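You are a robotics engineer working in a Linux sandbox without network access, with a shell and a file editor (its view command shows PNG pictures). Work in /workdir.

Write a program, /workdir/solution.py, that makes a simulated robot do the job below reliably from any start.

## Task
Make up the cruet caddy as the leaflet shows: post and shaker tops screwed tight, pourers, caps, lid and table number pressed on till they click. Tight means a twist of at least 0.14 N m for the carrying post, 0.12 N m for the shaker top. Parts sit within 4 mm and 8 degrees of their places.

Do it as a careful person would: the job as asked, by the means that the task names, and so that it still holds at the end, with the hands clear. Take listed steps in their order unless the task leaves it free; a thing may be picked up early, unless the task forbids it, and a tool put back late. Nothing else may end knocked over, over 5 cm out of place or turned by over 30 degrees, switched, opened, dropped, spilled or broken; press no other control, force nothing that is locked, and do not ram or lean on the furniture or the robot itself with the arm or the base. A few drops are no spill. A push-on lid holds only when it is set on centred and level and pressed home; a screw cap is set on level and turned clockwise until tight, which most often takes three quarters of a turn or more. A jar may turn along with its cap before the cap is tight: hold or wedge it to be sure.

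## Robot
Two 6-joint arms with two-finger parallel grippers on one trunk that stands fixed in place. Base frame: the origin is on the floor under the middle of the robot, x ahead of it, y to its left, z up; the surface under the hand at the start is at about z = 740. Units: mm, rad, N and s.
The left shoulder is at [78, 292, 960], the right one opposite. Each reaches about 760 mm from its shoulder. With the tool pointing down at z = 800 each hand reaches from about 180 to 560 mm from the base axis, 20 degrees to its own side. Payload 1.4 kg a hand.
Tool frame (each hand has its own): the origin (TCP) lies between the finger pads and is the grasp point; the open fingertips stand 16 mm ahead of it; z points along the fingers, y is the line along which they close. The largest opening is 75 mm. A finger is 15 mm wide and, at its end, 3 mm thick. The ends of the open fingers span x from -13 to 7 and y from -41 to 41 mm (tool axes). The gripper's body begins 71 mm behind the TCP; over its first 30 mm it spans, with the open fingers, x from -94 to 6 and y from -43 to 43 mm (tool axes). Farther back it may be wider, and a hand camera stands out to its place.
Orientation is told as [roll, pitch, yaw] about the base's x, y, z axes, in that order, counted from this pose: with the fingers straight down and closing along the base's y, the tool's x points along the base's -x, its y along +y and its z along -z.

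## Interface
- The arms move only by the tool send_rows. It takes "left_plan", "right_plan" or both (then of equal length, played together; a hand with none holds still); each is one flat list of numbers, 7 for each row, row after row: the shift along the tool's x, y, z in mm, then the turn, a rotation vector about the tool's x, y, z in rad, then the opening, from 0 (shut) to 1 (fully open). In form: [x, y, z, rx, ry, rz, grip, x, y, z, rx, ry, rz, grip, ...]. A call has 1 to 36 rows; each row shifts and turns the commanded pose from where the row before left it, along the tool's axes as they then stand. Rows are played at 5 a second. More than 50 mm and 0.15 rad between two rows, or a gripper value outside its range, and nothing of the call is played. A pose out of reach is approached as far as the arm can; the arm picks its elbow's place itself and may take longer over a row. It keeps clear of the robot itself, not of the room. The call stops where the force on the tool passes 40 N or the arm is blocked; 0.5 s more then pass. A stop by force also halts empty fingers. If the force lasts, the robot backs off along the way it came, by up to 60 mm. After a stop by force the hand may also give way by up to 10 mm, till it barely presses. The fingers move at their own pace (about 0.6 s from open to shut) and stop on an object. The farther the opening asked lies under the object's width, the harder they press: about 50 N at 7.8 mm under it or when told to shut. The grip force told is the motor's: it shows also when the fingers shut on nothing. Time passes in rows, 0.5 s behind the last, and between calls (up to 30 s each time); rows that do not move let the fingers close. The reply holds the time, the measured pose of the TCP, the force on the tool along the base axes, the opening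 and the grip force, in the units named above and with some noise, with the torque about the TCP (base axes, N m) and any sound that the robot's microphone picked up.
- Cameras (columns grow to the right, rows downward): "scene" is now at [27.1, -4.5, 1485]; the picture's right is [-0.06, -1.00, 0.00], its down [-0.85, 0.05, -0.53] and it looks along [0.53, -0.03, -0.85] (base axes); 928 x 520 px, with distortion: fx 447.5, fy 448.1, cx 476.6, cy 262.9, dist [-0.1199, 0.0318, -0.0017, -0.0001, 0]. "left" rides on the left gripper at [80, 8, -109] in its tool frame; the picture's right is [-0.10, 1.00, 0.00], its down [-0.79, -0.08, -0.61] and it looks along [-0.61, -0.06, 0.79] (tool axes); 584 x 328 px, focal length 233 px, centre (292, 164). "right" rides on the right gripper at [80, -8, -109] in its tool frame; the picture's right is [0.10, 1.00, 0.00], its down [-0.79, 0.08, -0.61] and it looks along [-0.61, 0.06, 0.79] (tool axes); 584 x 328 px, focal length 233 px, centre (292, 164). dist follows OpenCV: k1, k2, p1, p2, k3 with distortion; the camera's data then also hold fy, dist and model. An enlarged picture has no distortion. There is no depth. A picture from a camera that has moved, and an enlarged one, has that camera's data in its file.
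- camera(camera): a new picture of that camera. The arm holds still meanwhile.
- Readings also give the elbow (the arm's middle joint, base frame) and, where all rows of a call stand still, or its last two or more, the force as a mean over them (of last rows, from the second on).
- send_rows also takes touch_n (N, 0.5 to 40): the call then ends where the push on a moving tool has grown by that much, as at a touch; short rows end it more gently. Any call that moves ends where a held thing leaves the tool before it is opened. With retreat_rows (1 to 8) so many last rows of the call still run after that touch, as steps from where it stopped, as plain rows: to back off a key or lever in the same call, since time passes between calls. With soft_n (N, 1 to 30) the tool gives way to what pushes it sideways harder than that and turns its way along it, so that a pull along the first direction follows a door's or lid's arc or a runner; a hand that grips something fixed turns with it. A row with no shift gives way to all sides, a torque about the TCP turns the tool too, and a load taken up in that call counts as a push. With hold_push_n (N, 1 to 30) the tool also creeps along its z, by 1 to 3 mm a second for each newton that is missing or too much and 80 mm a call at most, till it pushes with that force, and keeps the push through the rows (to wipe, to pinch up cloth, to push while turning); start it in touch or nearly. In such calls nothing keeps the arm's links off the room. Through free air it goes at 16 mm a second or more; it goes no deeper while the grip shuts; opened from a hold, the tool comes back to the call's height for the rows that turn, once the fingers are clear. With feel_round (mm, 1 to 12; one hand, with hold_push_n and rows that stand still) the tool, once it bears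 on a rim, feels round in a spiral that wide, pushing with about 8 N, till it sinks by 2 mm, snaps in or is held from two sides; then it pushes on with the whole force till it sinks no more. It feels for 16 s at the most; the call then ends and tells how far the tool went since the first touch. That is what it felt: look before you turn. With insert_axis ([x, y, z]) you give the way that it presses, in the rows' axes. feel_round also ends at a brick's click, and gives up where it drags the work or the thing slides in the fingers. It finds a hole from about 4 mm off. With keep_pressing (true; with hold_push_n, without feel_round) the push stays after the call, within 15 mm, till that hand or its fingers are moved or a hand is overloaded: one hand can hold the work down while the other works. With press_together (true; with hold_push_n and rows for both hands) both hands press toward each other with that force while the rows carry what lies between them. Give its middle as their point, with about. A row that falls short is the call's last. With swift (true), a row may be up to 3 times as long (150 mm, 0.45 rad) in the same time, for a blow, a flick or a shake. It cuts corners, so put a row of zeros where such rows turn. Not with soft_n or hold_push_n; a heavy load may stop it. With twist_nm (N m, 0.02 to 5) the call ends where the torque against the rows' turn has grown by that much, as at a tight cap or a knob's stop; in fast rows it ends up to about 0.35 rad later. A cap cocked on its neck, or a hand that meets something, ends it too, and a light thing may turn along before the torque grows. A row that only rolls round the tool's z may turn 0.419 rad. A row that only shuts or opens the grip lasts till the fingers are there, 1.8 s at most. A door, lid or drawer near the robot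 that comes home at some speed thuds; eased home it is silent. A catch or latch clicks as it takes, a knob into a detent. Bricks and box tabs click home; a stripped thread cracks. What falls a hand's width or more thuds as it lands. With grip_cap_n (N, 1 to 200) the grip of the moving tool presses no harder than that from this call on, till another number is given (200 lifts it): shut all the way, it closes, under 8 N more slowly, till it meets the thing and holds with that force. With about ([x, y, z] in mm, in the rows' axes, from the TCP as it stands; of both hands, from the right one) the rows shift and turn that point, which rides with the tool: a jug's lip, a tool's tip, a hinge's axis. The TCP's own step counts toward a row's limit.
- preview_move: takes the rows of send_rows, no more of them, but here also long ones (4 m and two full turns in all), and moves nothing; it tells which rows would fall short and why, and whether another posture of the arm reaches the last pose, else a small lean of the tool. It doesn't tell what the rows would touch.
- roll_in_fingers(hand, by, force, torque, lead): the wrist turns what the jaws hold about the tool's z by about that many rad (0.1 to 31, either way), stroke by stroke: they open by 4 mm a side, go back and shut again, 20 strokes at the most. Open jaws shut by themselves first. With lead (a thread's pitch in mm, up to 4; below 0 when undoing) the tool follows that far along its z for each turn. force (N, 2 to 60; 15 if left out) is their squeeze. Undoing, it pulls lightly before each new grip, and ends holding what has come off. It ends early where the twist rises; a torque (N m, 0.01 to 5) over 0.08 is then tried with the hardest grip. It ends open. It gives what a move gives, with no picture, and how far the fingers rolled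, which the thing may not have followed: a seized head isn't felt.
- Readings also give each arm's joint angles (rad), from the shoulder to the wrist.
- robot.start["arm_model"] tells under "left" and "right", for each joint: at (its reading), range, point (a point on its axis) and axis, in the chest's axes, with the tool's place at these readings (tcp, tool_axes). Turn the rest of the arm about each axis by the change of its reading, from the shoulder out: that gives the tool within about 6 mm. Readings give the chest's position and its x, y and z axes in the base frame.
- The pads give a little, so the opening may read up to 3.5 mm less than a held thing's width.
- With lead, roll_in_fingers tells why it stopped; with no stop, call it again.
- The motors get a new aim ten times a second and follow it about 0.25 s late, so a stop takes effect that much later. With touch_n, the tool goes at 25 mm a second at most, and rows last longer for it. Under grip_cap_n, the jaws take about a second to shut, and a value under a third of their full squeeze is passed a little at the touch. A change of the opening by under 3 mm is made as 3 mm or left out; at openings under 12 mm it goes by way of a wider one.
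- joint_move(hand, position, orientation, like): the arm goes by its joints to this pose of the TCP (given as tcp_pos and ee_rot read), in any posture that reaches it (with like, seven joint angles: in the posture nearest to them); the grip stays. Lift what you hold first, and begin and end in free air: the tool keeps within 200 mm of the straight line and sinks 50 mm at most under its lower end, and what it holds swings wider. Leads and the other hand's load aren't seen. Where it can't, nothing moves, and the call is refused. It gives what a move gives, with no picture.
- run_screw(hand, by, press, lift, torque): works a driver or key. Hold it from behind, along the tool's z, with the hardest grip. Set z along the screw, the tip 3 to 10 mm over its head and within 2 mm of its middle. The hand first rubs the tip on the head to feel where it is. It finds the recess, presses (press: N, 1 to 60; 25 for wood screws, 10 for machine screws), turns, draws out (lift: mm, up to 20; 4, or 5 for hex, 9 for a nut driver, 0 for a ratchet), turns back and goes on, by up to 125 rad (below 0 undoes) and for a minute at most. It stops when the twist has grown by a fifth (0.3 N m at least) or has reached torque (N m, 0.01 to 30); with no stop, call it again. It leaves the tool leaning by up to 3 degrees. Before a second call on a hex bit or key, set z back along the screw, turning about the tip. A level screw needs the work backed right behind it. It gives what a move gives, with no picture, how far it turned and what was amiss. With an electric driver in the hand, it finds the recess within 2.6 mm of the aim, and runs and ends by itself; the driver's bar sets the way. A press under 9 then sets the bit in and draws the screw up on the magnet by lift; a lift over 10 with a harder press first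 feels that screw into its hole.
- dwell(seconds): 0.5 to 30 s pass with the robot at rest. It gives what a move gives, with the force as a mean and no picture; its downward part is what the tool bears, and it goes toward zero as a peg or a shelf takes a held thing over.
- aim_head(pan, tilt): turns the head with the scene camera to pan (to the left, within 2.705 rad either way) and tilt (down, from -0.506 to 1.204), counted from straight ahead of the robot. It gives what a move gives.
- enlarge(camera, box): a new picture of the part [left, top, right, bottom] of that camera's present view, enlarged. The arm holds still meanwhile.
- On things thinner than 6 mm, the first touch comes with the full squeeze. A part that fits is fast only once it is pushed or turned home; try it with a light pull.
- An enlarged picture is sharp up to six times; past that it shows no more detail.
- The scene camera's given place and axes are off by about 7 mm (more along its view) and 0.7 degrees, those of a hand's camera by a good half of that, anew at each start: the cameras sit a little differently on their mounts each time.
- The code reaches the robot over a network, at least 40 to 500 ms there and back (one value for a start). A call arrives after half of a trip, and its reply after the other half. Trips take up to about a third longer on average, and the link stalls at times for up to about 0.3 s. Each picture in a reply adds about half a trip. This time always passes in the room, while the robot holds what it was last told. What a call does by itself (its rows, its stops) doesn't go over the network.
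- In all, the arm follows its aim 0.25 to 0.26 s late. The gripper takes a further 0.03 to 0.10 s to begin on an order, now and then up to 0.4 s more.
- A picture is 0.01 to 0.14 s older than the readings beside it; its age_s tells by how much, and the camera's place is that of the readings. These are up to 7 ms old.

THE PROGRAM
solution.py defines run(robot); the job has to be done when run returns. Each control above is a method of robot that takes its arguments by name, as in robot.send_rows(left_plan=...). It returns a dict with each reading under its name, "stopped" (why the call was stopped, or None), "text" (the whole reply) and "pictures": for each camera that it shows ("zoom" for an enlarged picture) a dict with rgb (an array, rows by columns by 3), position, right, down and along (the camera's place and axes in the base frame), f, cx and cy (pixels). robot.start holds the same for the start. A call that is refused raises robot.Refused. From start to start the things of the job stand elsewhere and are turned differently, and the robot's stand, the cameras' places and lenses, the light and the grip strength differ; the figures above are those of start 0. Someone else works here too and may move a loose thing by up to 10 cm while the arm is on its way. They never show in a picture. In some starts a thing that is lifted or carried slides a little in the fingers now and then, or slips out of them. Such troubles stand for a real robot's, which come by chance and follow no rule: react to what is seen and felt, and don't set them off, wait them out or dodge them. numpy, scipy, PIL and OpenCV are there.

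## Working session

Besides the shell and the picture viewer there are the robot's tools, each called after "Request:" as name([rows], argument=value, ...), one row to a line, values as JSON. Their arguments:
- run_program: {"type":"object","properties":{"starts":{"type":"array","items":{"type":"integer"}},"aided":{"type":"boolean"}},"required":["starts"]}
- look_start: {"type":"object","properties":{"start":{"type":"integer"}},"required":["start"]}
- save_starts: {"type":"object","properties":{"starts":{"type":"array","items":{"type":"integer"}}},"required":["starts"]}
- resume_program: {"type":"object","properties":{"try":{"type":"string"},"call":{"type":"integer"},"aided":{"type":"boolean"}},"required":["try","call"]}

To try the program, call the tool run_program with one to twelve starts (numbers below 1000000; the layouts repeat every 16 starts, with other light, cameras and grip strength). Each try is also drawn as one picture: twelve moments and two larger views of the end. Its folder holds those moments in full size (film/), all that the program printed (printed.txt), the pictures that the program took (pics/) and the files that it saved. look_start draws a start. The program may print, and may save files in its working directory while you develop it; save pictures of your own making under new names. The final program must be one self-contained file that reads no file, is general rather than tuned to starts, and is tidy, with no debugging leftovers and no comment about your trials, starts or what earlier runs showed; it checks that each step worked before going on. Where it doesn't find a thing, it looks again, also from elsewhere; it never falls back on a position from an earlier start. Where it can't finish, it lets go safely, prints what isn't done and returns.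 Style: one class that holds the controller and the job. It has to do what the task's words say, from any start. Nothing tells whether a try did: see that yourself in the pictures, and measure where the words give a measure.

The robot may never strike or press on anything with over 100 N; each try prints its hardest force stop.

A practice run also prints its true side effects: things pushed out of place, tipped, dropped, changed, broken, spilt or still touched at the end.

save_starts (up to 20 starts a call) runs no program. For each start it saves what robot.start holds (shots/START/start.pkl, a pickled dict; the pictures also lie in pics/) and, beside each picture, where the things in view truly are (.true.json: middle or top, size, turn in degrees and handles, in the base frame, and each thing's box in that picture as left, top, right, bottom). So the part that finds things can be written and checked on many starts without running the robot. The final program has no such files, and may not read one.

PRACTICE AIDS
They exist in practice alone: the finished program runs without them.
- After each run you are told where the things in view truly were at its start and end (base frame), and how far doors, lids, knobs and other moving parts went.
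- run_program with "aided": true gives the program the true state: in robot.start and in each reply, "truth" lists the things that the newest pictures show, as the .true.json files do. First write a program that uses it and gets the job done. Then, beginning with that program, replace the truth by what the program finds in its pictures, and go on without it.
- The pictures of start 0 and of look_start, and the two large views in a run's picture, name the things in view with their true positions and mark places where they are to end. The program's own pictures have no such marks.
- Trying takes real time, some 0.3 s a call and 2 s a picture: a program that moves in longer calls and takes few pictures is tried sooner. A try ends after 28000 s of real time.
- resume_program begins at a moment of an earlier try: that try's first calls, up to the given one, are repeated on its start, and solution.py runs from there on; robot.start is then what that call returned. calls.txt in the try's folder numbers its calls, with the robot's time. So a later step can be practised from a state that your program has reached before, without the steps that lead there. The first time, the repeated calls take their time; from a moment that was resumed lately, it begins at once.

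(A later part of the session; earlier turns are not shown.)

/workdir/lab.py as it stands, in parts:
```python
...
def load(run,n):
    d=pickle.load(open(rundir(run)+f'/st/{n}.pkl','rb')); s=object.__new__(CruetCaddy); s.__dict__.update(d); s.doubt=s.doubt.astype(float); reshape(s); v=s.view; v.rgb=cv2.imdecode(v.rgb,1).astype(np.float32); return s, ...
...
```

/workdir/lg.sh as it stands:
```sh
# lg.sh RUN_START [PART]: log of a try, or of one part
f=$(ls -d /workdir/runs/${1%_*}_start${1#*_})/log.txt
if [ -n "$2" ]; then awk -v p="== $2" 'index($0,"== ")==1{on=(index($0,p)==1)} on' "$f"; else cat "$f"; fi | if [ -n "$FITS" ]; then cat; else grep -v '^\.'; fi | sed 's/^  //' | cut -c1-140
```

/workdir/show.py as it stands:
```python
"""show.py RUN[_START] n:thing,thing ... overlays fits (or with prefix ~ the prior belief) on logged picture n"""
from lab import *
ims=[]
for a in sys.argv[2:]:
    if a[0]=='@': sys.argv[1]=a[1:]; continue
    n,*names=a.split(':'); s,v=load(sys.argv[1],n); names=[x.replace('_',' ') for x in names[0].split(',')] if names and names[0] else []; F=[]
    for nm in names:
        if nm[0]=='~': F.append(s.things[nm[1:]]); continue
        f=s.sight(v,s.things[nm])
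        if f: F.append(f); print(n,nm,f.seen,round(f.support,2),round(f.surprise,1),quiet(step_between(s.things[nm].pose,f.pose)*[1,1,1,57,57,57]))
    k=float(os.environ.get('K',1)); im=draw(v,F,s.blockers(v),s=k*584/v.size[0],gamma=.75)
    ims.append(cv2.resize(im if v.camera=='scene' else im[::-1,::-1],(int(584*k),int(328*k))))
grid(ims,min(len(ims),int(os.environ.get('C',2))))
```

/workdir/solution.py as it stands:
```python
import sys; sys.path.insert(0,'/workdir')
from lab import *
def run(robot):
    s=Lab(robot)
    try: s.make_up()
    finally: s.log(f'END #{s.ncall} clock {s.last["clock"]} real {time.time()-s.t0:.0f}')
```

```bash
cd /workdir && ./lg.sh 051_71 'salt' | head -24; ls runs/051_start71/st | sed 's/.pkl//' | sort -n | awk '$1>1130 && $1<1200' | tr '\n' ' '
```

```text
== salt #1145 clock 1708 real 1619
#1152 move salt cost 1.9 left place  from[527.6 180.6] tilt 30 z37
#1160 grip w34.4
#1162 move salt cost 1.3 left place  
#1182 lowered left 19.3 F[0.8, -1.4, 8.7] off[0.2 0. 17. ] 0deg tilt 30
#1184 pressed 6: peak 7.7 went[0.3 -0.6 1.3]
#1191 witness at 353 angle 66
#1206 lowered left 18.3 F[-2.7, 4.1, 9.2] off[1.7 0.7 15.7] 0deg tilt 30
#1208 pressed 6: peak 7.5 went[1.4 -0.2 1.9]
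#1227 lowered left 19.2 F[0.6, -4.1, 10.1] off[1.3 2.6 16.1] 0deg tilt 30
#1229 pressed 6: peak 6.6 went[0.7 -0.4 2.1]
#1246 lowered left 18.2 F[0.2, 0.4, 6.1] off[0.6 -0.5 16.2] 0deg tilt 31
#1248 pressed 6: peak 6.9 went[0.3 0.1 1.1]
#1267 lowered left 18.7 F[-3.9, 5.4, 3.3] off[-1.8 0.5 16.7] 0deg tilt 30
#1270 pressed 6: peak 12.8 went[1. -0.3 1.4]
#1294 lowered left 18.9 F[2.3, -4.1, 9.2] off[2.  1. 16.3] 0deg tilt 31
#1296 pressed 6: peak 7.0 went[0.6 -0.1 1.3]
#1314 lowered left 18.6 F[1.9, -3.7, 9.8] off[-0.5 2.4 15.7] 0deg tilt 31
#1316 pressed 6: peak 8.7 went[0.5 -0.4 2. ]
#1335 lowered left 18.4 F[-1.8, 2.2, 4.9] off[0.2 -1.8 16.4] 0deg tilt 31
#1337 pressed 6: peak 9.3 went[0.6 -0.2 1.1]
#1358 lowered left 19.1 F[2.0, -3.6, 9.9] off[2.3 1.7 16.1] 0deg tilt 31
#1360 pressed 6: peak 7.5 went[0.3 -0.5 1.2]
#1383 lowered left 18.9 F[2.8, -2.9, 7.3] off[-1.2 -0.5 16.9] 0deg tilt 31
1134 1135 1137 1138 1139 1141 1142 1151 1152 1154 1155 1157 1162 1164 1165 1166 1169 1170 1171 1188 1189 1190 1192 1193 1194 1195 1196 
```

```bash
cd /workdir && K=1.2 C=2 ./py show.py 051_71 821 822 1151 1164 1165 1166
```

```text
(no output)
```

View /workdir/tmp/a.png

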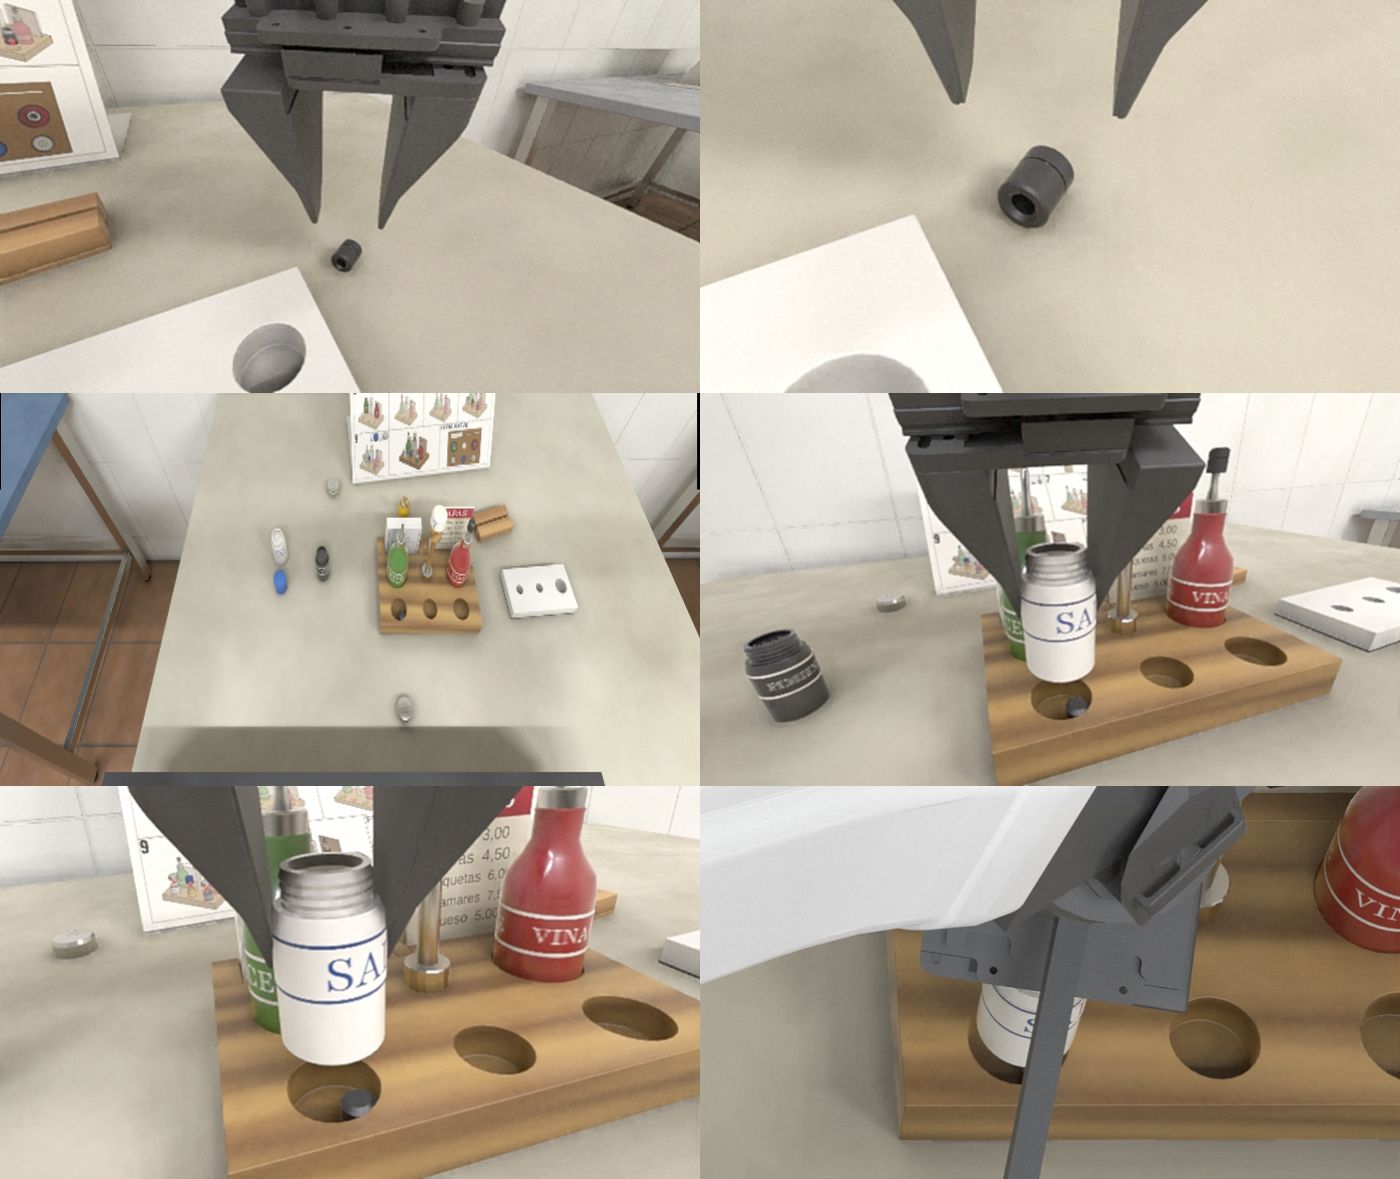

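```bash
cd /workdir && for d in runs/04[0-9]_* runs/05*; do [ -f $d/log.txt ] && grep -H -E "slipped|has slid|thud" $d/log.txt | sed 's/runs.//; s/.log.txt//' ; done; echo; ./lg.sh 051_64 pepper | head -30; for d in runs/04[0-9]_* runs/05*; do [ -f $d/log.txt ] && echo -n "$(basename $d):$(grep -c '^== ' $d/log.txt) "; done
```

```text
047_start49:  #727 heard thud
051_start64:  #1001 RECOVER the pepper slipped out of the fingers
051_start71:  #956 heard thud

== pepper #983 clock 1292 real 1390
#990 move pepper cost 2.9 left place  from[670.6 266.8] tilt 40 z37
#997 grip w34.5
#999 move pepper cost 2.5 left place  
#1000 STOP stopped in row 6 (left hand): the held thing left the tool; the commanded pose is now the measured one
#1001 RECOVER the pepper slipped out of the fingers
#1008 s NOT SEEN pepper n357 sup 0.29 sur 5
#1017 scan scene: found ['pepper'] missing []
#1017 move pepper cost inf False 
#1017 RECOVER no hand can bring the pepper to its place
#1022 move pepper cost inf False 
#1022 RECOVER no hand can bring the pepper to its place
#1039 looked round left 5
#1045 move pepper cost inf False 
#1045 RECOVER no hand can bring the pepper to its place
#1050 move pepper cost inf False 
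#1050 RECOVER no hand can bring the pepper to its place
#1055 move pepper cost inf False 
#1055 RECOVER no hand can bring the pepper to its place
#1060 move pepper cost inf False 
#1060 RECOVER no hand can bring the pepper to its place
#1077 looked round left 5
#1083 move pepper cost inf False 
#1083 RECOVER no hand can bring the pepper to its place
#1088 move pepper cost inf False 
#1088 RECOVER no hand can bring the pepper to its place
#1093 move pepper cost inf False 
#1093 RECOVER no hand can bring the pepper to its place
FAILED pepper
040_start39:0 041_start39:0 042_start50:0 042_start53:0 043_start39:0 044_start39:0 045_start39:0 046_start39:2 047_start24:18 047_start38:15 047_start49:18 047_start58:18 048_start35:18 048_start38:17 048_start52:18 048_start61:18 049_start38:1 050_start38:1 051_start64:17 051_start66:18 051_start69:18 051_start71:12 051_start73:18 051_start75:18 051_start76:18 
```

```bash
cd /workdir && cat src/d_arm.py
```

```text
# ---------------------------------------------------------------------------------------------
# The arms: joint angles, how the true hand strays from its readings, and what it would touch.
# ---------------------------------------------------------------------------------------------
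SIDES = {"left": 1, "right": -1}
OTHER = {"left": "right", "right": "left"}
FULL_STRETCH = 514.0
LOWEST = np.array([-2.58, -1.3, 0.0, -1.53, 0.04, -2.05])
HIGHEST = np.array([2.58, 2.05, 3.05, 1.53, 3.10, 2.05])
KNUCKLE = np.array([-44, 0, -166.3])
HAND_CORNERS = np.array([(x, y, -76, 47) for x in (-81, -7) for y in (-33, 33)]
                        + [(0, -35, 8, 34), (0, 35, 8, 34), (85, 0, -122, 41), (*KNUCKLE, 59)])
FINGERTIP = 16.0
PINCH = 8 * Z
FULLY_OPEN = 75.0
COMPLIANCE = 1e-3 / np.array([88, 250, 250, 10.6, 10.5, 10])
FLEX = 0.5
FRICTION = np.array([0.07, 0.19, 0.21, 0.35, 0.26, 0.35]) * DEG
ROW_WEIGHTS = np.array([1, 1, 1, 150, 150, 150.0])


def arm_base(side):
    return np.array([60.0, 300.0 * side, 960.0])


def parked_tool(side):
    return shift(arm_base(side)) @ turn(Z, 75 * DEG * side) @ shift([270, 0, 40]) @ DOWN


def read_tool(reply, hand):
    pose = shift(reply[hand + "_tcp_pos"])
    pose[:3, :3] = Rotation.from_euler("xyz", reply[hand + "_ee_rot"]).as_matrix()
    return pose @ DOWN


def posture(side, tool):
    """Joint angles, axes and pivots for tool poses."""
    tool_x, tool_z = tool[..., :3, 0], tool[..., :3, 2]
    knuckle = carry(tool, KNUCKLE)
    radial = unit((knuckle - arm_base(side)) * [1, 1, 0])
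    across = np.cross(Z, radial)
    swing = np.arcsin(np.clip(np.sum(tool_z * across, -1), -1, 1))
    pitch = np.arctan2(np.sum(tool_z * radial, -1), -tool_z[..., 2])[..., None]
    hinge = np.cos(pitch) * radial + np.sin(pitch) * Z
    roll = np.arctan2(np.sum(np.cross(hinge, tool_x) * tool_z, -1), -np.sum(hinge * tool_x, -1))
    wrist = knuckle - 74 * (np.sin(pitch) * radial - np.cos(pitch) * Z)
    shoulder = arm_base(side) + 20 * radial
    out, up = np.sum((wrist - shoulder) * radial, -1), wrist[..., 2] - shoulder[..., 2]
    upper, fore = 264.0, np.hypot(245, 60)
    bend = np.arccos(np.clip((out ** 2 + up ** 2 - upper ** 2 - fore ** 2) / (2 * upper * fore), -1, 1))
    lean = np.arctan2(out, up) - np.arctan2(fore * np.sin(bend), upper + fore * np.cos(bend))
    bend = bend + np.arctan2(60, 245)
    elbow = shoulder + upper * (np.sin(lean)[..., None] * radial + np.cos(lean)[..., None] * Z)
    angles = np.stack([-heading(radial), lean, bend, np.pi - pitch[..., 0] - lean - bend, np.pi / 2 + swing, roll], -1)
    return Record(angles=angles, stretch=np.hypot(out, up),
                  axes=np.stack([Z + 0 * across, across, across, across, hinge, tool_z], -2),
                  pivots=np.stack([shoulder - 20 * radial, shoulder, elbow, wrist, knuckle, knuckle], -2))


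def bent(side, tools, changes):
    """The tool poses after turns about the joints' axes."""
    arm = posture(side, tools)
    for joint in reversed(range(6)):
        pivots = arm.pivots[..., joint, :]
        tools = shift(pivots) @ turn(arm.axes[..., joint, :], changes[..., joint]) @ shift(-pivots) @ tools
    return tools


def leads_for_push(side, tools, point, force):
    """How far each soft joint must aim ahead for a point of the tool to push with a force."""
    arm = posture(side, tools)
    return COMPLIANCE * (np.cross(arm.axes, carry(tools, point)[..., None, :] - arm.pivots) @ force)


def signed_distance(offsets):
    """Distance to a box or a cylinder, from how far a point lies beyond each pair of its faces."""
    return np.linalg.norm(np.maximum(offsets, 0), axis=-1) + np.minimum(offsets.max(-1), 0)


def leeway(side, readings):
    """How far the joints are from their limits, or at 100 mm a rad, the hand from full reach and from the body."""
    arm = posture(side, readings)
    x, y, z = np.moveaxis(carry(readings, HAND_CORNERS[:, :3]), -1, 0)
    trunk = signed_distance(np.stack([x - 150, np.abs(y) - 430, z - 870], -1))
    base = signed_distance(np.stack([np.hypot(x - 60, y - 300 * side) - 60, z - 1040], -1))
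    gap = np.minimum((np.minimum(trunk, base) - HAND_CORNERS[:, 3]).min(-1), FULL_STRETCH - arm.stretch)
    return np.minimum(np.minimum(arm.angles - LOWEST, HIGHEST - arm.angles).min(-1), gap / 100)


def overstretch(side, readings):
    """How many mm the hand may stray because the elbow is nearly straight."""
    return np.maximum(posture(side, readings).stretch - 497, 0) ** 2 / 40


def awkwardness(side, readings):
    """How little a posture is liked: near a limit, with the wrist swung aside, or overstretched."""
    sway = posture(side, readings).angles[..., 4] - np.pi / 2
    return 0.4 / np.clip(leeway(side, readings) + 0.03, 0.03, 0.4) - 1 + 0.5 * sway ** 2 + 3 * overstretch(side, readings)


def within_reach(side, aims):
    """The aims, each drawn back toward the shoulder where it would straighten the elbow."""
    arm = posture(side, aims)
    line = unit(arm.pivots[..., 3, :] - arm.pivots[..., 1, :])
    return shift(line * np.minimum(FULL_STRETCH - arm.stretch, 0)[..., None]) @ aims


STRAY_SIZES = np.r_[[2.5 * DEG] * 6, [12] * 3, [0.9 * DEG] * 3, [1.5] * 3, [0.4 * DEG] * 3, [0.8 * DEG] * 3]


def stray_slopes(side, tool):
    """The tool's step for each of an arm's errors: joint zeros, the base's pose, the tool's, and sag."""
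    arm = posture(side, tool)
    tip = tool[..., None, :3, 3]
    joints = np.concatenate([np.cross(arm.axes, tip - arm.pivots), arm.axes], -1)
    own, outer = np.swapaxes(tool[..., :3, :3], -1, -2), np.broadcast_to(np.eye(3), tool.shape[:-2] + (3, 3))
    base_turns = np.concatenate([np.cross(outer, tip - arm_base(side)), outer], -1)
    load = np.cross(arm.axes, tip - 100 * own[..., 2:, :] - 44 * own[..., :1, :] - arm.pivots)[..., 2:] / 200
    rows = [joints, np.concatenate([outer, 0 * outer], -1), base_turns, np.concatenate([own, 0 * own], -1),
            np.concatenate([0 * own, own], -1), (joints * load)[..., 2:5, :]]
    return np.swapaxes(np.concatenate(rows, -2), -1, -2)


def finger_section(z):
    """A finger's far edge, inner face and outer face at z, in the tool's frame with the jaws shut."""
    return (np.interp(z, (-57, -50, -35, 16), (-94, -82, -54, -5.5)), np.interp(z, (-55, 10), (3.5, 0)),
            np.interp(z, (-52, -12, 16), (25.5, 7.9, 3.2)))


def finger_balls():
    balls = []
    for z in (14.7, 11.5, 8, 3, -3, -10, -18, -27, -37, -48, -58):
        far, inner, outer = finger_section(z)
        radius = (outer - inner) / 2
        count = int(np.ceil((6.5 - far) / max(2 * radius, 5)))
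        balls += [(x, inner + radius, z, radius) for x in np.linspace(far + radius, 6.5 - radius, count)]
    return np.array(balls)


FINGER_EDGES = [((5.55, 3.28, 14.5), (5.7, 7.75, -11.24)), ((5.7, 7.75, -11.24), (5.97, 14.45, -28)),
                ((5, 0, 15.87), (-5.34, 0, 15.87)), ((-5.34, 0, 15.87), (-19.8, 0.07, 0)),
                ((5.6, 0.2, 15.7), (5.8, 2.4, 15.7))]
FINGER_BALLS = finger_balls()
BODY_BALLS = np.array(
    [(x, y, -76, 14) for x in np.linspace(-81, -7, 4) for y in np.linspace(-33, 33, 4)]
    + [(-44, 0, z, 32) for z in (-105, -135, -165)] + [(-79, 0, -102, 19)]
    + [(x, 0, -124, 8) for x in range(-5, 70, 14)] + [(85, y, -122, 14) for y in (-8, 8)]
    + [(x, y, z, 4.5) for x, z in ((96.3, -123.5), (86, -113), (84, -132)) for y in (-17.5, 0, 17.5)], float)
HAND_BALLS = np.concatenate([FINGER_BALLS, FINGER_BALLS * [1, -1, 1, 1], BODY_BALLS])
BALL_SIDES = np.repeat([1, -1, 0], [len(FINGER_BALLS), len(FINGER_BALLS), len(BODY_BALLS)])


def hand_balls(tools, openings):
    """Centres of the hand's balls at each tool pose."""
    half_gaps = tools[:, :3, 1] * np.reshape(openings, (-1, 1)) / 2
    return carry(tools, HAND_BALLS[:, :3]) + BALL_SIDES[:, None] * half_gaps[:, None]


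def hand_shape(opening):
    """The fingers and the palm, as they stand in the way of a view."""
    hulls = [[(x, way * (opening / 2 + y), z) for z in levels for far, *faces in [finger_section(z)]
              for x in (far + 0.3, 5.4) for y in faces] for way in (-1, 1) for levels in ((16, -12), (-12, -52, -70))]
    lines = [[(x, way * (opening / 2 + y), z) for x, y, z in line] for way in (-1, 1) for line in FINGER_EDGES]
    return changed(make_shape(hulls=hulls, lines=lines), middle=np.zeros(3))


def shape_balls(shape):
    """Balls that fill a shape."""
    balls = []
    for low, high in shape.boxes:
        radius = max((high - low).min() / 2, 3)
        steps = [np.linspace(a + min(radius, (b - a) / 2), b - min(radius, (b - a) / 2), int((b - a) / 18) + 1)
                 for a, b in zip(low, high)]
        balls += [(*point, radius) for point in np.stack(np.meshgrid(*steps), -1).reshape(-1, 3)]
    for r0, z0, r1, z1 in shape.cones[shape.cones[:, 3] > shape.cones[:, 1] + 3]:
        radius = max(r0, r1)
        inset = min(radius, (z1 - z0) / 2)
        balls += [(0, 0, z, radius) for z in np.linspace(z0 + inset, z1 - inset, int((z1 - z0) / 12) + 1)]
    return np.array(balls)


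def distance_to(shape, points):
    """Distance from points, given in the shape's frame, to the shape."""
    offsets = [np.abs(points - (low + high) / 2) - (high - low) / 2 for low, high in shape.boxes]
    radial = np.hypot(points[:, 0], points[:, 1])
    for r0, z0, r1, z1 in shape.cones[shape.cones[:, 3] > shape.cones[:, 1]]:
        offsets.append(np.stack([radial - max(r0, r1), np.abs(points[:, 2] - (z0 + z1) / 2) - (z1 - z0) / 2], -1))
    return np.min([signed_distance(offset) for offset in offsets], 0)


def gap_to(things, centres, radii, enough=40.0):
    """For each set of balls, its gap to the nearest of the things, up to enough."""
    gaps = np.full(centres.shape[:-1], enough)
    radii = np.broadcast_to(radii, gaps.shape)
    low, high = centres.min(-2) - radii.max() - enough, centres.max(-2) + radii.max() + enough
    for thing in things:
        rim = carry(thing.pose, box_corners(thing.shape.rim.min(0), thing.shape.rim.max(0)))
        sets = np.flatnonzero(np.all((rim.max(0) > low) & (rim.min(0) < high), -1))
        outside = np.maximum(rim.min(0) - centres[sets], centres[sets] - rim.max(0)).max(-1)
        rows, columns = np.nonzero(outside < radii[sets] + enough)
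        near = sets[rows], columns
        if len(rows):
            local = carry(inverse(thing.pose), centres[near])
            gaps[near] = np.minimum(gaps[near], distance_to(thing.shape, local) - radii[near])
    return gaps.min(-1)


def arm_balls(side, tools, openings):
    """Centres and radii of balls that fill the hand, the wrist and the forearm at each tool pose."""
    arm = posture(side, tools)
    elbow, wrist, knuckle = arm.pivots[:, 2], arm.pivots[:, 3], arm.pivots[:, 4]
    links = [knuckle + 45 * arm.axes[:, 4], knuckle - 30 * arm.axes[:, 4]]
    links += [wrist + (elbow - wrist) * share for share in (0, 0.25, 0.5, 0.75, 1)]
    return (np.concatenate([hand_balls(tools, openings), np.stack(links, 1)], 1),
            np.r_[HAND_BALLS[:, 3], 48, 35, 50, 55, 60, 60, 60])


def gaps_between(centres, radii, others, sizes):
    """For each set of balls, its gap to one other set."""
    return (np.linalg.norm(centres[:, :, None] - others, axis=-1) - radii[:, None] - sizes).min((1, 2))


def limb_balls(side, tool):
    """Balls that cover an arm from the shoulder to the palm."""
    centres, radii = arm_balls(side, tool[None], 0.0)
    shoulder, elbow = posture(side, tool).pivots[1:3]
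    upper = np.c_[np.linspace(shoulder, elbow, 6), np.full(6, 55)]
    return np.concatenate([np.c_[centres[0], radii + 2][2 * len(FINGER_BALLS):], upper])


def clearance(side, tools, openings, things):
    """The gap from an arm to the things and the table; the fingertips may come close to the table."""
    centres, radii = arm_balls(side, tools, openings)
    above_table = centres[..., 2] - radii - TABLE + np.where(radii < 4, 10, 0)
    return np.minimum(gap_to(things, centres, radii), above_table.min(-1))


def way_length(start, end):
    step = step_between(start, end)
    return np.linalg.norm(step[..., :3], axis=-1) + 150 * np.linalg.norm(step[..., 3:], axis=-1)


def straight(start, end):
    shares = np.linspace(0, 1, int(way_length(start, end) / 8) + 2)
    return nudged(start, np.outer(shares, step_between(start, end)))


def swing(side, start, end):
    """Tool poses from start to end that swing round the arm's base and turn the wrist's joints evenly."""
    ends = np.array([start, end])
    knuckles = carry(ends, KNUCKLE) - arm_base(side)
    wrists = Rotation.from_matrix((turn(Z, -heading(knuckles)) @ ends @ DOWN)[:, :3, :3]).as_euler("YXZ")
    first, last = np.c_[heading(knuckles), np.hypot(*knuckles.T[:2]), knuckles[:, 2], wrists]
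    count = int(np.abs(last - first) @ (500, 1, 1, 200, 200, 100) / 14) + 2
    azimuth, radius, height, pitch, sway, roll = np.linspace(first, last, count).T
    return (shift(arm_base(side)) @ turn(Z, azimuth) @ shift(np.c_[radius, 0 * radius, height])
            @ turn(Y, pitch) @ turn(X, sway) @ turn(Z, roll) @ DOWN @ shift(-KNUCKLE))


def levelled(poses):
    """The poses, each turned the shortest way till its z points up."""
    axes = poses[..., :3, 2]
    return nudged(poses, np.concatenate([0 * axes, unit(np.cross(axes, Z)) * angle_between(axes, Z)[..., None]], -1))


def paced(side, poses, pace):
    """Poses one row apart along a way, at pace mm a row, with a gentle start and end."""
    steps = step_between(poses[:-1], poses[1:])
    joints = np.abs(np.diff(posture(side, poses).angles, axis=0)).max(-1)
    times = np.r_[0, np.cumsum(1e-6 + np.max([np.linalg.norm(steps[:, :3], axis=1) / pace, joints / 0.15,
                                              np.linalg.norm(steps[:, 3:], axis=1) / np.minimum(0.14, pace / 120)], 0))]
    count = int(np.ceil(times[-1])) + 3 * int(times[-1] > 1.5)
    speeds = np.minimum(np.minimum(np.arange(1, count + 1), np.arange(count, 0, -1)), 2.5)
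    moments = np.cumsum(speeds) / speeds.sum() * times[-1]
    index = np.clip(np.searchsorted(times, moments) - 1, 0, len(steps) - 1)
    return nudged(poses[index], steps[index] * ((moments - times[index]) / np.diff(times)[index])[:, None])
```

```bash
cd /workdir && cat > tmp/sup.py <<'E'
import glob,re,collections,numpy as np
rows=[]
for f in glob.glob('runs/04[78]_*/log.txt')+glob.glob('runs/051_*/log.txt'):
    for l in open(f):
        m=re.match(r'\. #(\d+) (\w) ([\w ]+): n(\d+) sup ([\d.]+) sur (\d+) size (\S+) d\[(.*)\]',l)
        if m and m[7]!='-':
            d=np.array(m[8].split(),float)
            rows.append((f.split('/')[1],int(m[1]),m[2],m[3],int(m[4]),float(m[5]),int(m[6]),float(m[7]),np.linalg.norm(d[:3]),np.linalg.norm(d[3:])))
print(len(rows))
by=collections.defaultdict(list)
for r in rows: by[r[7]].append(r[5])
for k in sorted(by): v=np.array(by[k]); print(k,len(v),np.percentile(v,[1,5,25,50]).round(2),(v<0.62).sum())
for r in rows:
    if (r[7]>=3 and r[5]-0.004*r[6]<0.63 or r[8]>14) and not(r[0]=='051_start71' and r[1]>820): print(*[round(x,2) if isinstance(x,float) else x for x in r])
E
python3 tmp/sup.py; cat > tmp/t.py <<'E'
import json,glob
for i in range(16):
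    T=json.load(open(glob.glob(f'shots/{i}/pics/*scene.true.json')[0]))
    T=T if isinstance(T,list) else T.get('things',T)
    print(i,[(t['name'],t.get('tilt')) for t in T if 'cap' in t['name']])
E
python3 tmp/t.py | head -16; nproc
```

```text
7392
0.0 5363 [0.66 0.73 0.81 0.86] 23
0.5 977 [0.65 0.71 0.78 0.83] 3
1.0 821 [0.61 0.65 0.76 0.83] 13
2.0 89 [0.6  0.72 0.82 0.87] 2
3.0 78 [0.58 0.58 0.72 0.8 ] 9
4.0 47 [0.56 0.57 0.73 0.77] 5
5.0 1 [0.57 0.57 0.57 0.57] 1
12.0 15 [0.59 0.59 0.62 0.65] 3
40.0 1 [0.94 0.94 0.94 0.94] 0
047_start24 25 l block 316 0.77 5 0.0 16.84 4.98
047_start24 37 r block 301 0.92 1 0.0 31.82 3.79
048_start61 16 l block 268 0.93 3 0.0 32.5 4.93
048_start61 29 r block 325 0.89 1 0.0 16.07 2.89
048_start61 335 s holder 243 0.86 18 4.0 14.76 9.4
048_start61 606 r pourer 1 145 0.58 0 3.0 0.9 1.3
047_start38 28 r block 262 0.61 15 0.0 91.74 6.71
047_start38 30 r block 236 0.89 30 0.0 28.16 4.46
047_start38 32 r block 331 0.9 11 0.0 20.06 2.15
047_start38 46 s block 595 0.94 4 40.0 75.92 0.3
047_start38 247 r menu 217 0.62 2 12.0 8.3 8.84
047_start38 541 r stand 78 0.61 22 3.0 17.84 1.45
048_start38 29 r block 282 0.95 2 0.0 15.77 2.5
048_start38 434 r oil 178 0.89 17 4.0 15.41 0.93
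048_start38 541 r pourer 1 173 0.58 11 3.0 2.05 4.14
048_start38 671 r block 137 0.91 1 0.0 19.2 2.83
048_start38 719 r block 168 0.94 1 0.0 16.92 2.85
047_start58 37 r block 328 0.89 4 0.0 39.52 5.6
047_start58 461 s holder 278 0.66 9 4.0 6.08 7.56
048_start35 1040 r pepper 136 0.57 6 4.0 11.01 3.76
047_start49 28 r block 289 0.96 1 0.0 21.21 3.41
047_start49 334 s holder 277 0.64 3 12.0 7.08 16.5
047_start49 751 r cap 1 121 0.57 15 3.0 9.14 1.96
047_start49 781 r cap 1 148 0.55 5 4.0 6.65 2.69
047_start49 789 r cap 1 104 0.6 9 4.0 3.4 11.74
048_start52 38 r block 288 0.96 3 0.0 29.59 4.43
048_start52 62 l block 132 0.59 2 3.0 4.71 0.59
048_start52 76 s napkins 607 0.79 12 12.0 21.5 31.7
048_start52 1285 l pepper 513 0.59 4 12.0 2.71 1.03
051_start73 25 l block 363 0.93 3 0.0 26.33 0.81
051_start73 38 r block 248 0.95 2 0.0 21.75 1.16
051_start73 96 l vinegar 35 0.58 0 3.0 1.49 0.1
051_start73 837 s cap 2 84 0.66 1 0.0 15.27 0.1
051_start64 32 r block 282 0.92 5 0.0 25.95 5.82
051_start64 1032 l block 172 0.77 8 0.0 19.02 1.02
051_start64 1070 l block 135 0.74 10 0.0 22.45 0.51
051_start66 41 r block 340 0.9 1 0.0 24.63 2.42
051_start66 912 s cap 2 102 0.87 1 1.0 15.3 0.81
051_start69 275 r stand 121 0.59 2 3.0 2.14 1.12
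051_start76 29 r block 281 0.96 1 0.0 24.75 3.9
051_start76 241 r stand 48 0.61 1 3.0 2.29 0.73
051_start75 19 l block 318 0.95 1 0.0 17.9 3.74
051_start75 32 r block 257 0.96 1 0.0 18.32 3.37
051_start75 703 s cap 1 106 0.86 0 1.0 16.45 0.71
051_start75 737 s cap 1 106 0.81 0 1.0 17.44 0.22
051_start75 814 s cap 2 105 0.85 1 1.0 18.4 1.91
051_start75 848 s cap 2 106 0.8 1 1.0 17.07 0.6
051_start71 31 l block 284 0.92 1 0.0 14.38 1.75
0 [('pourer cap', 90), ('pourer cap', 90)]
1 [('pourer cap', 90), ('pourer cap', 90)]
2 [('pourer cap', 90), ('pourer cap', 90)]
3 [('pourer cap', 90), ('pourer cap', 90)]
4 [('pourer cap', 90), ('pourer cap', 90)]
5 [('pourer cap', 90), ('pourer cap', 90)]
6 [('pourer cap', 90), ('pourer cap', 90)]
7 [('pourer cap', 90), ('pourer cap', 90)]
8 [('pourer cap', 90), ('pourer cap', 90)]
9 [('pourer cap', 90), ('pourer cap', 90)]
10 [('pourer cap', 90), ('pourer cap', 90)]
11 [('pourer cap', 90), ('pourer cap', 90)]
12 [('pourer cap', 90), ('pourer cap', 90)]
13 [('pourer cap', 90), ('pourer cap', 90)]
14 [('pourer cap', 90), ('pourer cap', 90)]
15 [('pourer cap', 90), ('pourer cap', 90)]
2
```

```bash
cd /workdir && cp -r src bak/src_g && cat feas.py | head -30 && cat mock.py | head -70 && cat ed.py && grep -h '^== ' runs/051_start66/log.txt | tr '\n' ';'
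```

```text
from lay import *
from mock import Mock
LID={2:(749,254),14:(560,210)}
def world(i,cls=CruetCaddy):
    c=cls(Mock(i)); T=truth(i)
    if 'lid' not in T: T['lid']=mk('lid',shift([*LID[i],740] if i in LID else lid(i)))
    if i==1: T['pourer 1'].pose=shift([490,-362,0])@turn(Z,np.pi)@resting('pourer',True)
    for n,t in T.items(): c.put(n,t.pose,spread(.1,.1))
    c.put('leaflet',shift([740 if i not in(0,2) else 790,c.things['block'].pose[1,3]-20,0])@turn(Z,-1.48)@resting('leaflet'),spread(1,1)); c.reading_for=lambda h,t,r=1:t
    y=[t.pose[1,3] for t in c.things.values()]; c.span=(min(y),max(y))
    return c
if __name__=='__main__':
  for i in map(int,sys.argv[1:]):
    c=world(i); o=[]; t0=time.time(); done=[]
    for n in sum(STEPS,()):
        if n not in c.things: continue
        S=c.foresee(done,c.things); m=c.best_move(n,S); done.append(n)
        if m.cost>9:
            t=S[n]; H=c.holds(t,S); 
            o.append(f"{n}:{m.cost:.0f}{getattr(m,'to','-')[0]}(pick {' '.join(f'{h[0]}{v[2][0]:.0f}' for h,v in H.items())})".replace('inf','-'))
    print(i,f'{time.time()-t0:.0f}s',' '.join(o),flush=True)
"""kinematic stand-in for the robot: blank pictures, checks row limits. python3 mock.py START runs solution.py"""
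from dev import *
import os,runpy
class Mock:
    class Refused(Exception): pass
    def __init__(s,i):
        s.start=pickle.load(open(f'/workdir/shots/{i}/start.pkl','rb')); s.T={h:read_tool(s.start,h) for h in SIDES}; s.w={h:75. for h in SIDES}; s.t=0; s.n=0
        s.M={h:inverse(s.T[h])@camera_pose(s.start['pictures'][h]) for h in SIDES}; s.scene=camera_pose(s.start['pictures']['scene'])
    def reply(s):
        r=dict(stopped=None,text='',clock=s.t); s.n+=1
        for h in SIDES:
            r.update({h+'_tcp_pos':s.T[h][:3,3].tolist(),h+'_ee_rot':Rotation.from_matrix((s.T[h]@DOWN)[:3,:3]).as_euler('xyz').tolist(),h+'_width':s.w[h],h+'_force':[0,0,0],h+'_mean force':[0,0,0],h+'_torque':[0,0,0],h+'_grip_force':0})
        return r
    def send_rows(s,left_plan=None,right_plan=None,**k):
        for h,p in(('left',left_plan),('right',right_plan)):
            if p is None: continue
            assert all(type(x) is float for x in p); p=np.reshape(p,(-1,7)); assert 1<=len(p)<=36; s.t+=.2*len(p)+.5
            for r in p:
                assert np.linalg.norm(r[:3])<=50 and np.linalg.norm(r[3:6])<=.15 and 0<=r[6]<=1,r
                s.T[h]=s.T[h]@nudged(np.eye(4),r[:6]); s.w[h]=75*r[6]
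                if leeway(SIDES[h],s.T[h])<-.03: s.bad=getattr(s,'bad',{}); s.bad.setdefault(s.n,posture(SIDES[h],s.T[h]).angles.round(2))
        return s.reply()
    def dwell(s,seconds): return s.reply()
    def aim_head(s,pan,tilt): return s.reply()
    def pic(s,c,box=None):
        p=dict(s.start['pictures'][c]); P=s.scene if c=='scene' else s.T[c]@s.M[c]; H,W=p['rgb'].shape[:2]
        p.update(position=P[:3,3],right=P[:3,0],down=P[:3,1],along=P[:3,2],rgb=p['rgb']*0+128)
        if box:
            assert 0<=box[0]<box[2]<=W and 0<=box[1]<box[3]<=H,box
            z=W/(box[2]-box[0]); p.update(f=p['f']*z,cx=(p['cx']-box[0])*z,cy=(p['cy']-box[1])*z); p.pop('dist',0)
        return p
    def camera(s,camera): return dict(pictures={camera:s.pic(camera)},text='')
    def enlarge(s,camera,box): return dict(pictures={'zoom':s.pic(camera,box)},text='')
if __name__=='__main__':
    i=int(sys.argv[1]); d=f'/workdir/tmp/mock_start{i}'; os.makedirs(d,exist_ok=True); os.chdir(d); os.environ['MOCK']='1'
    m=Mock(i); t=time.time(); runpy.run_path('/workdir/solution.py')['run'](m); print('mock ok',m.n,m.t,time.time()-t)
import glob
def path(f): return '/workdir/'+f if '.' in f else glob.glob(f'/workdir/src/{f}*.py')[0]
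def sub(f,a,b,n=1):
    f=path(f); s=open(f).read(); assert a in s,(f,a[:60]); open(f,'w').write(s.replace(a,b) if n==0 else s.replace(a,b,n))
def cut(f,a,b,new):
    p=path(f); s=open(p).read(); i=s.index(a); j=s.index(b,i) if b else len(s); open(p,'w').write(s[:i]+new+s[j:])
== corners #55;== post #162 clock 289 real 606;== number #331 clock 564 real 799;== menu #382 clock 625 real 851;== napkins #470 clock 721 real 934;== vinegar #533 clock 805 real 1011;== oil #590 clock 875 real 1070;== pourer 1 #642 clock 942 real 1111;== pourer 2 #721 clock 1045 real 1172;== cap 1 #800 clock 1150 real 1235;== cap 2 #904 clock 1269 real 1310;== pot #994 clock 1389 real 1391;== salt #1053 clock 1464 real 1441;== pepper #1108 clock 1546 real 1497;== top 1 #1169 clock 1623 real 1553;== top 2 #1292 clock 1816 real 1685;== lid #1413 clock 2003 real 1803;== review #1472;
```

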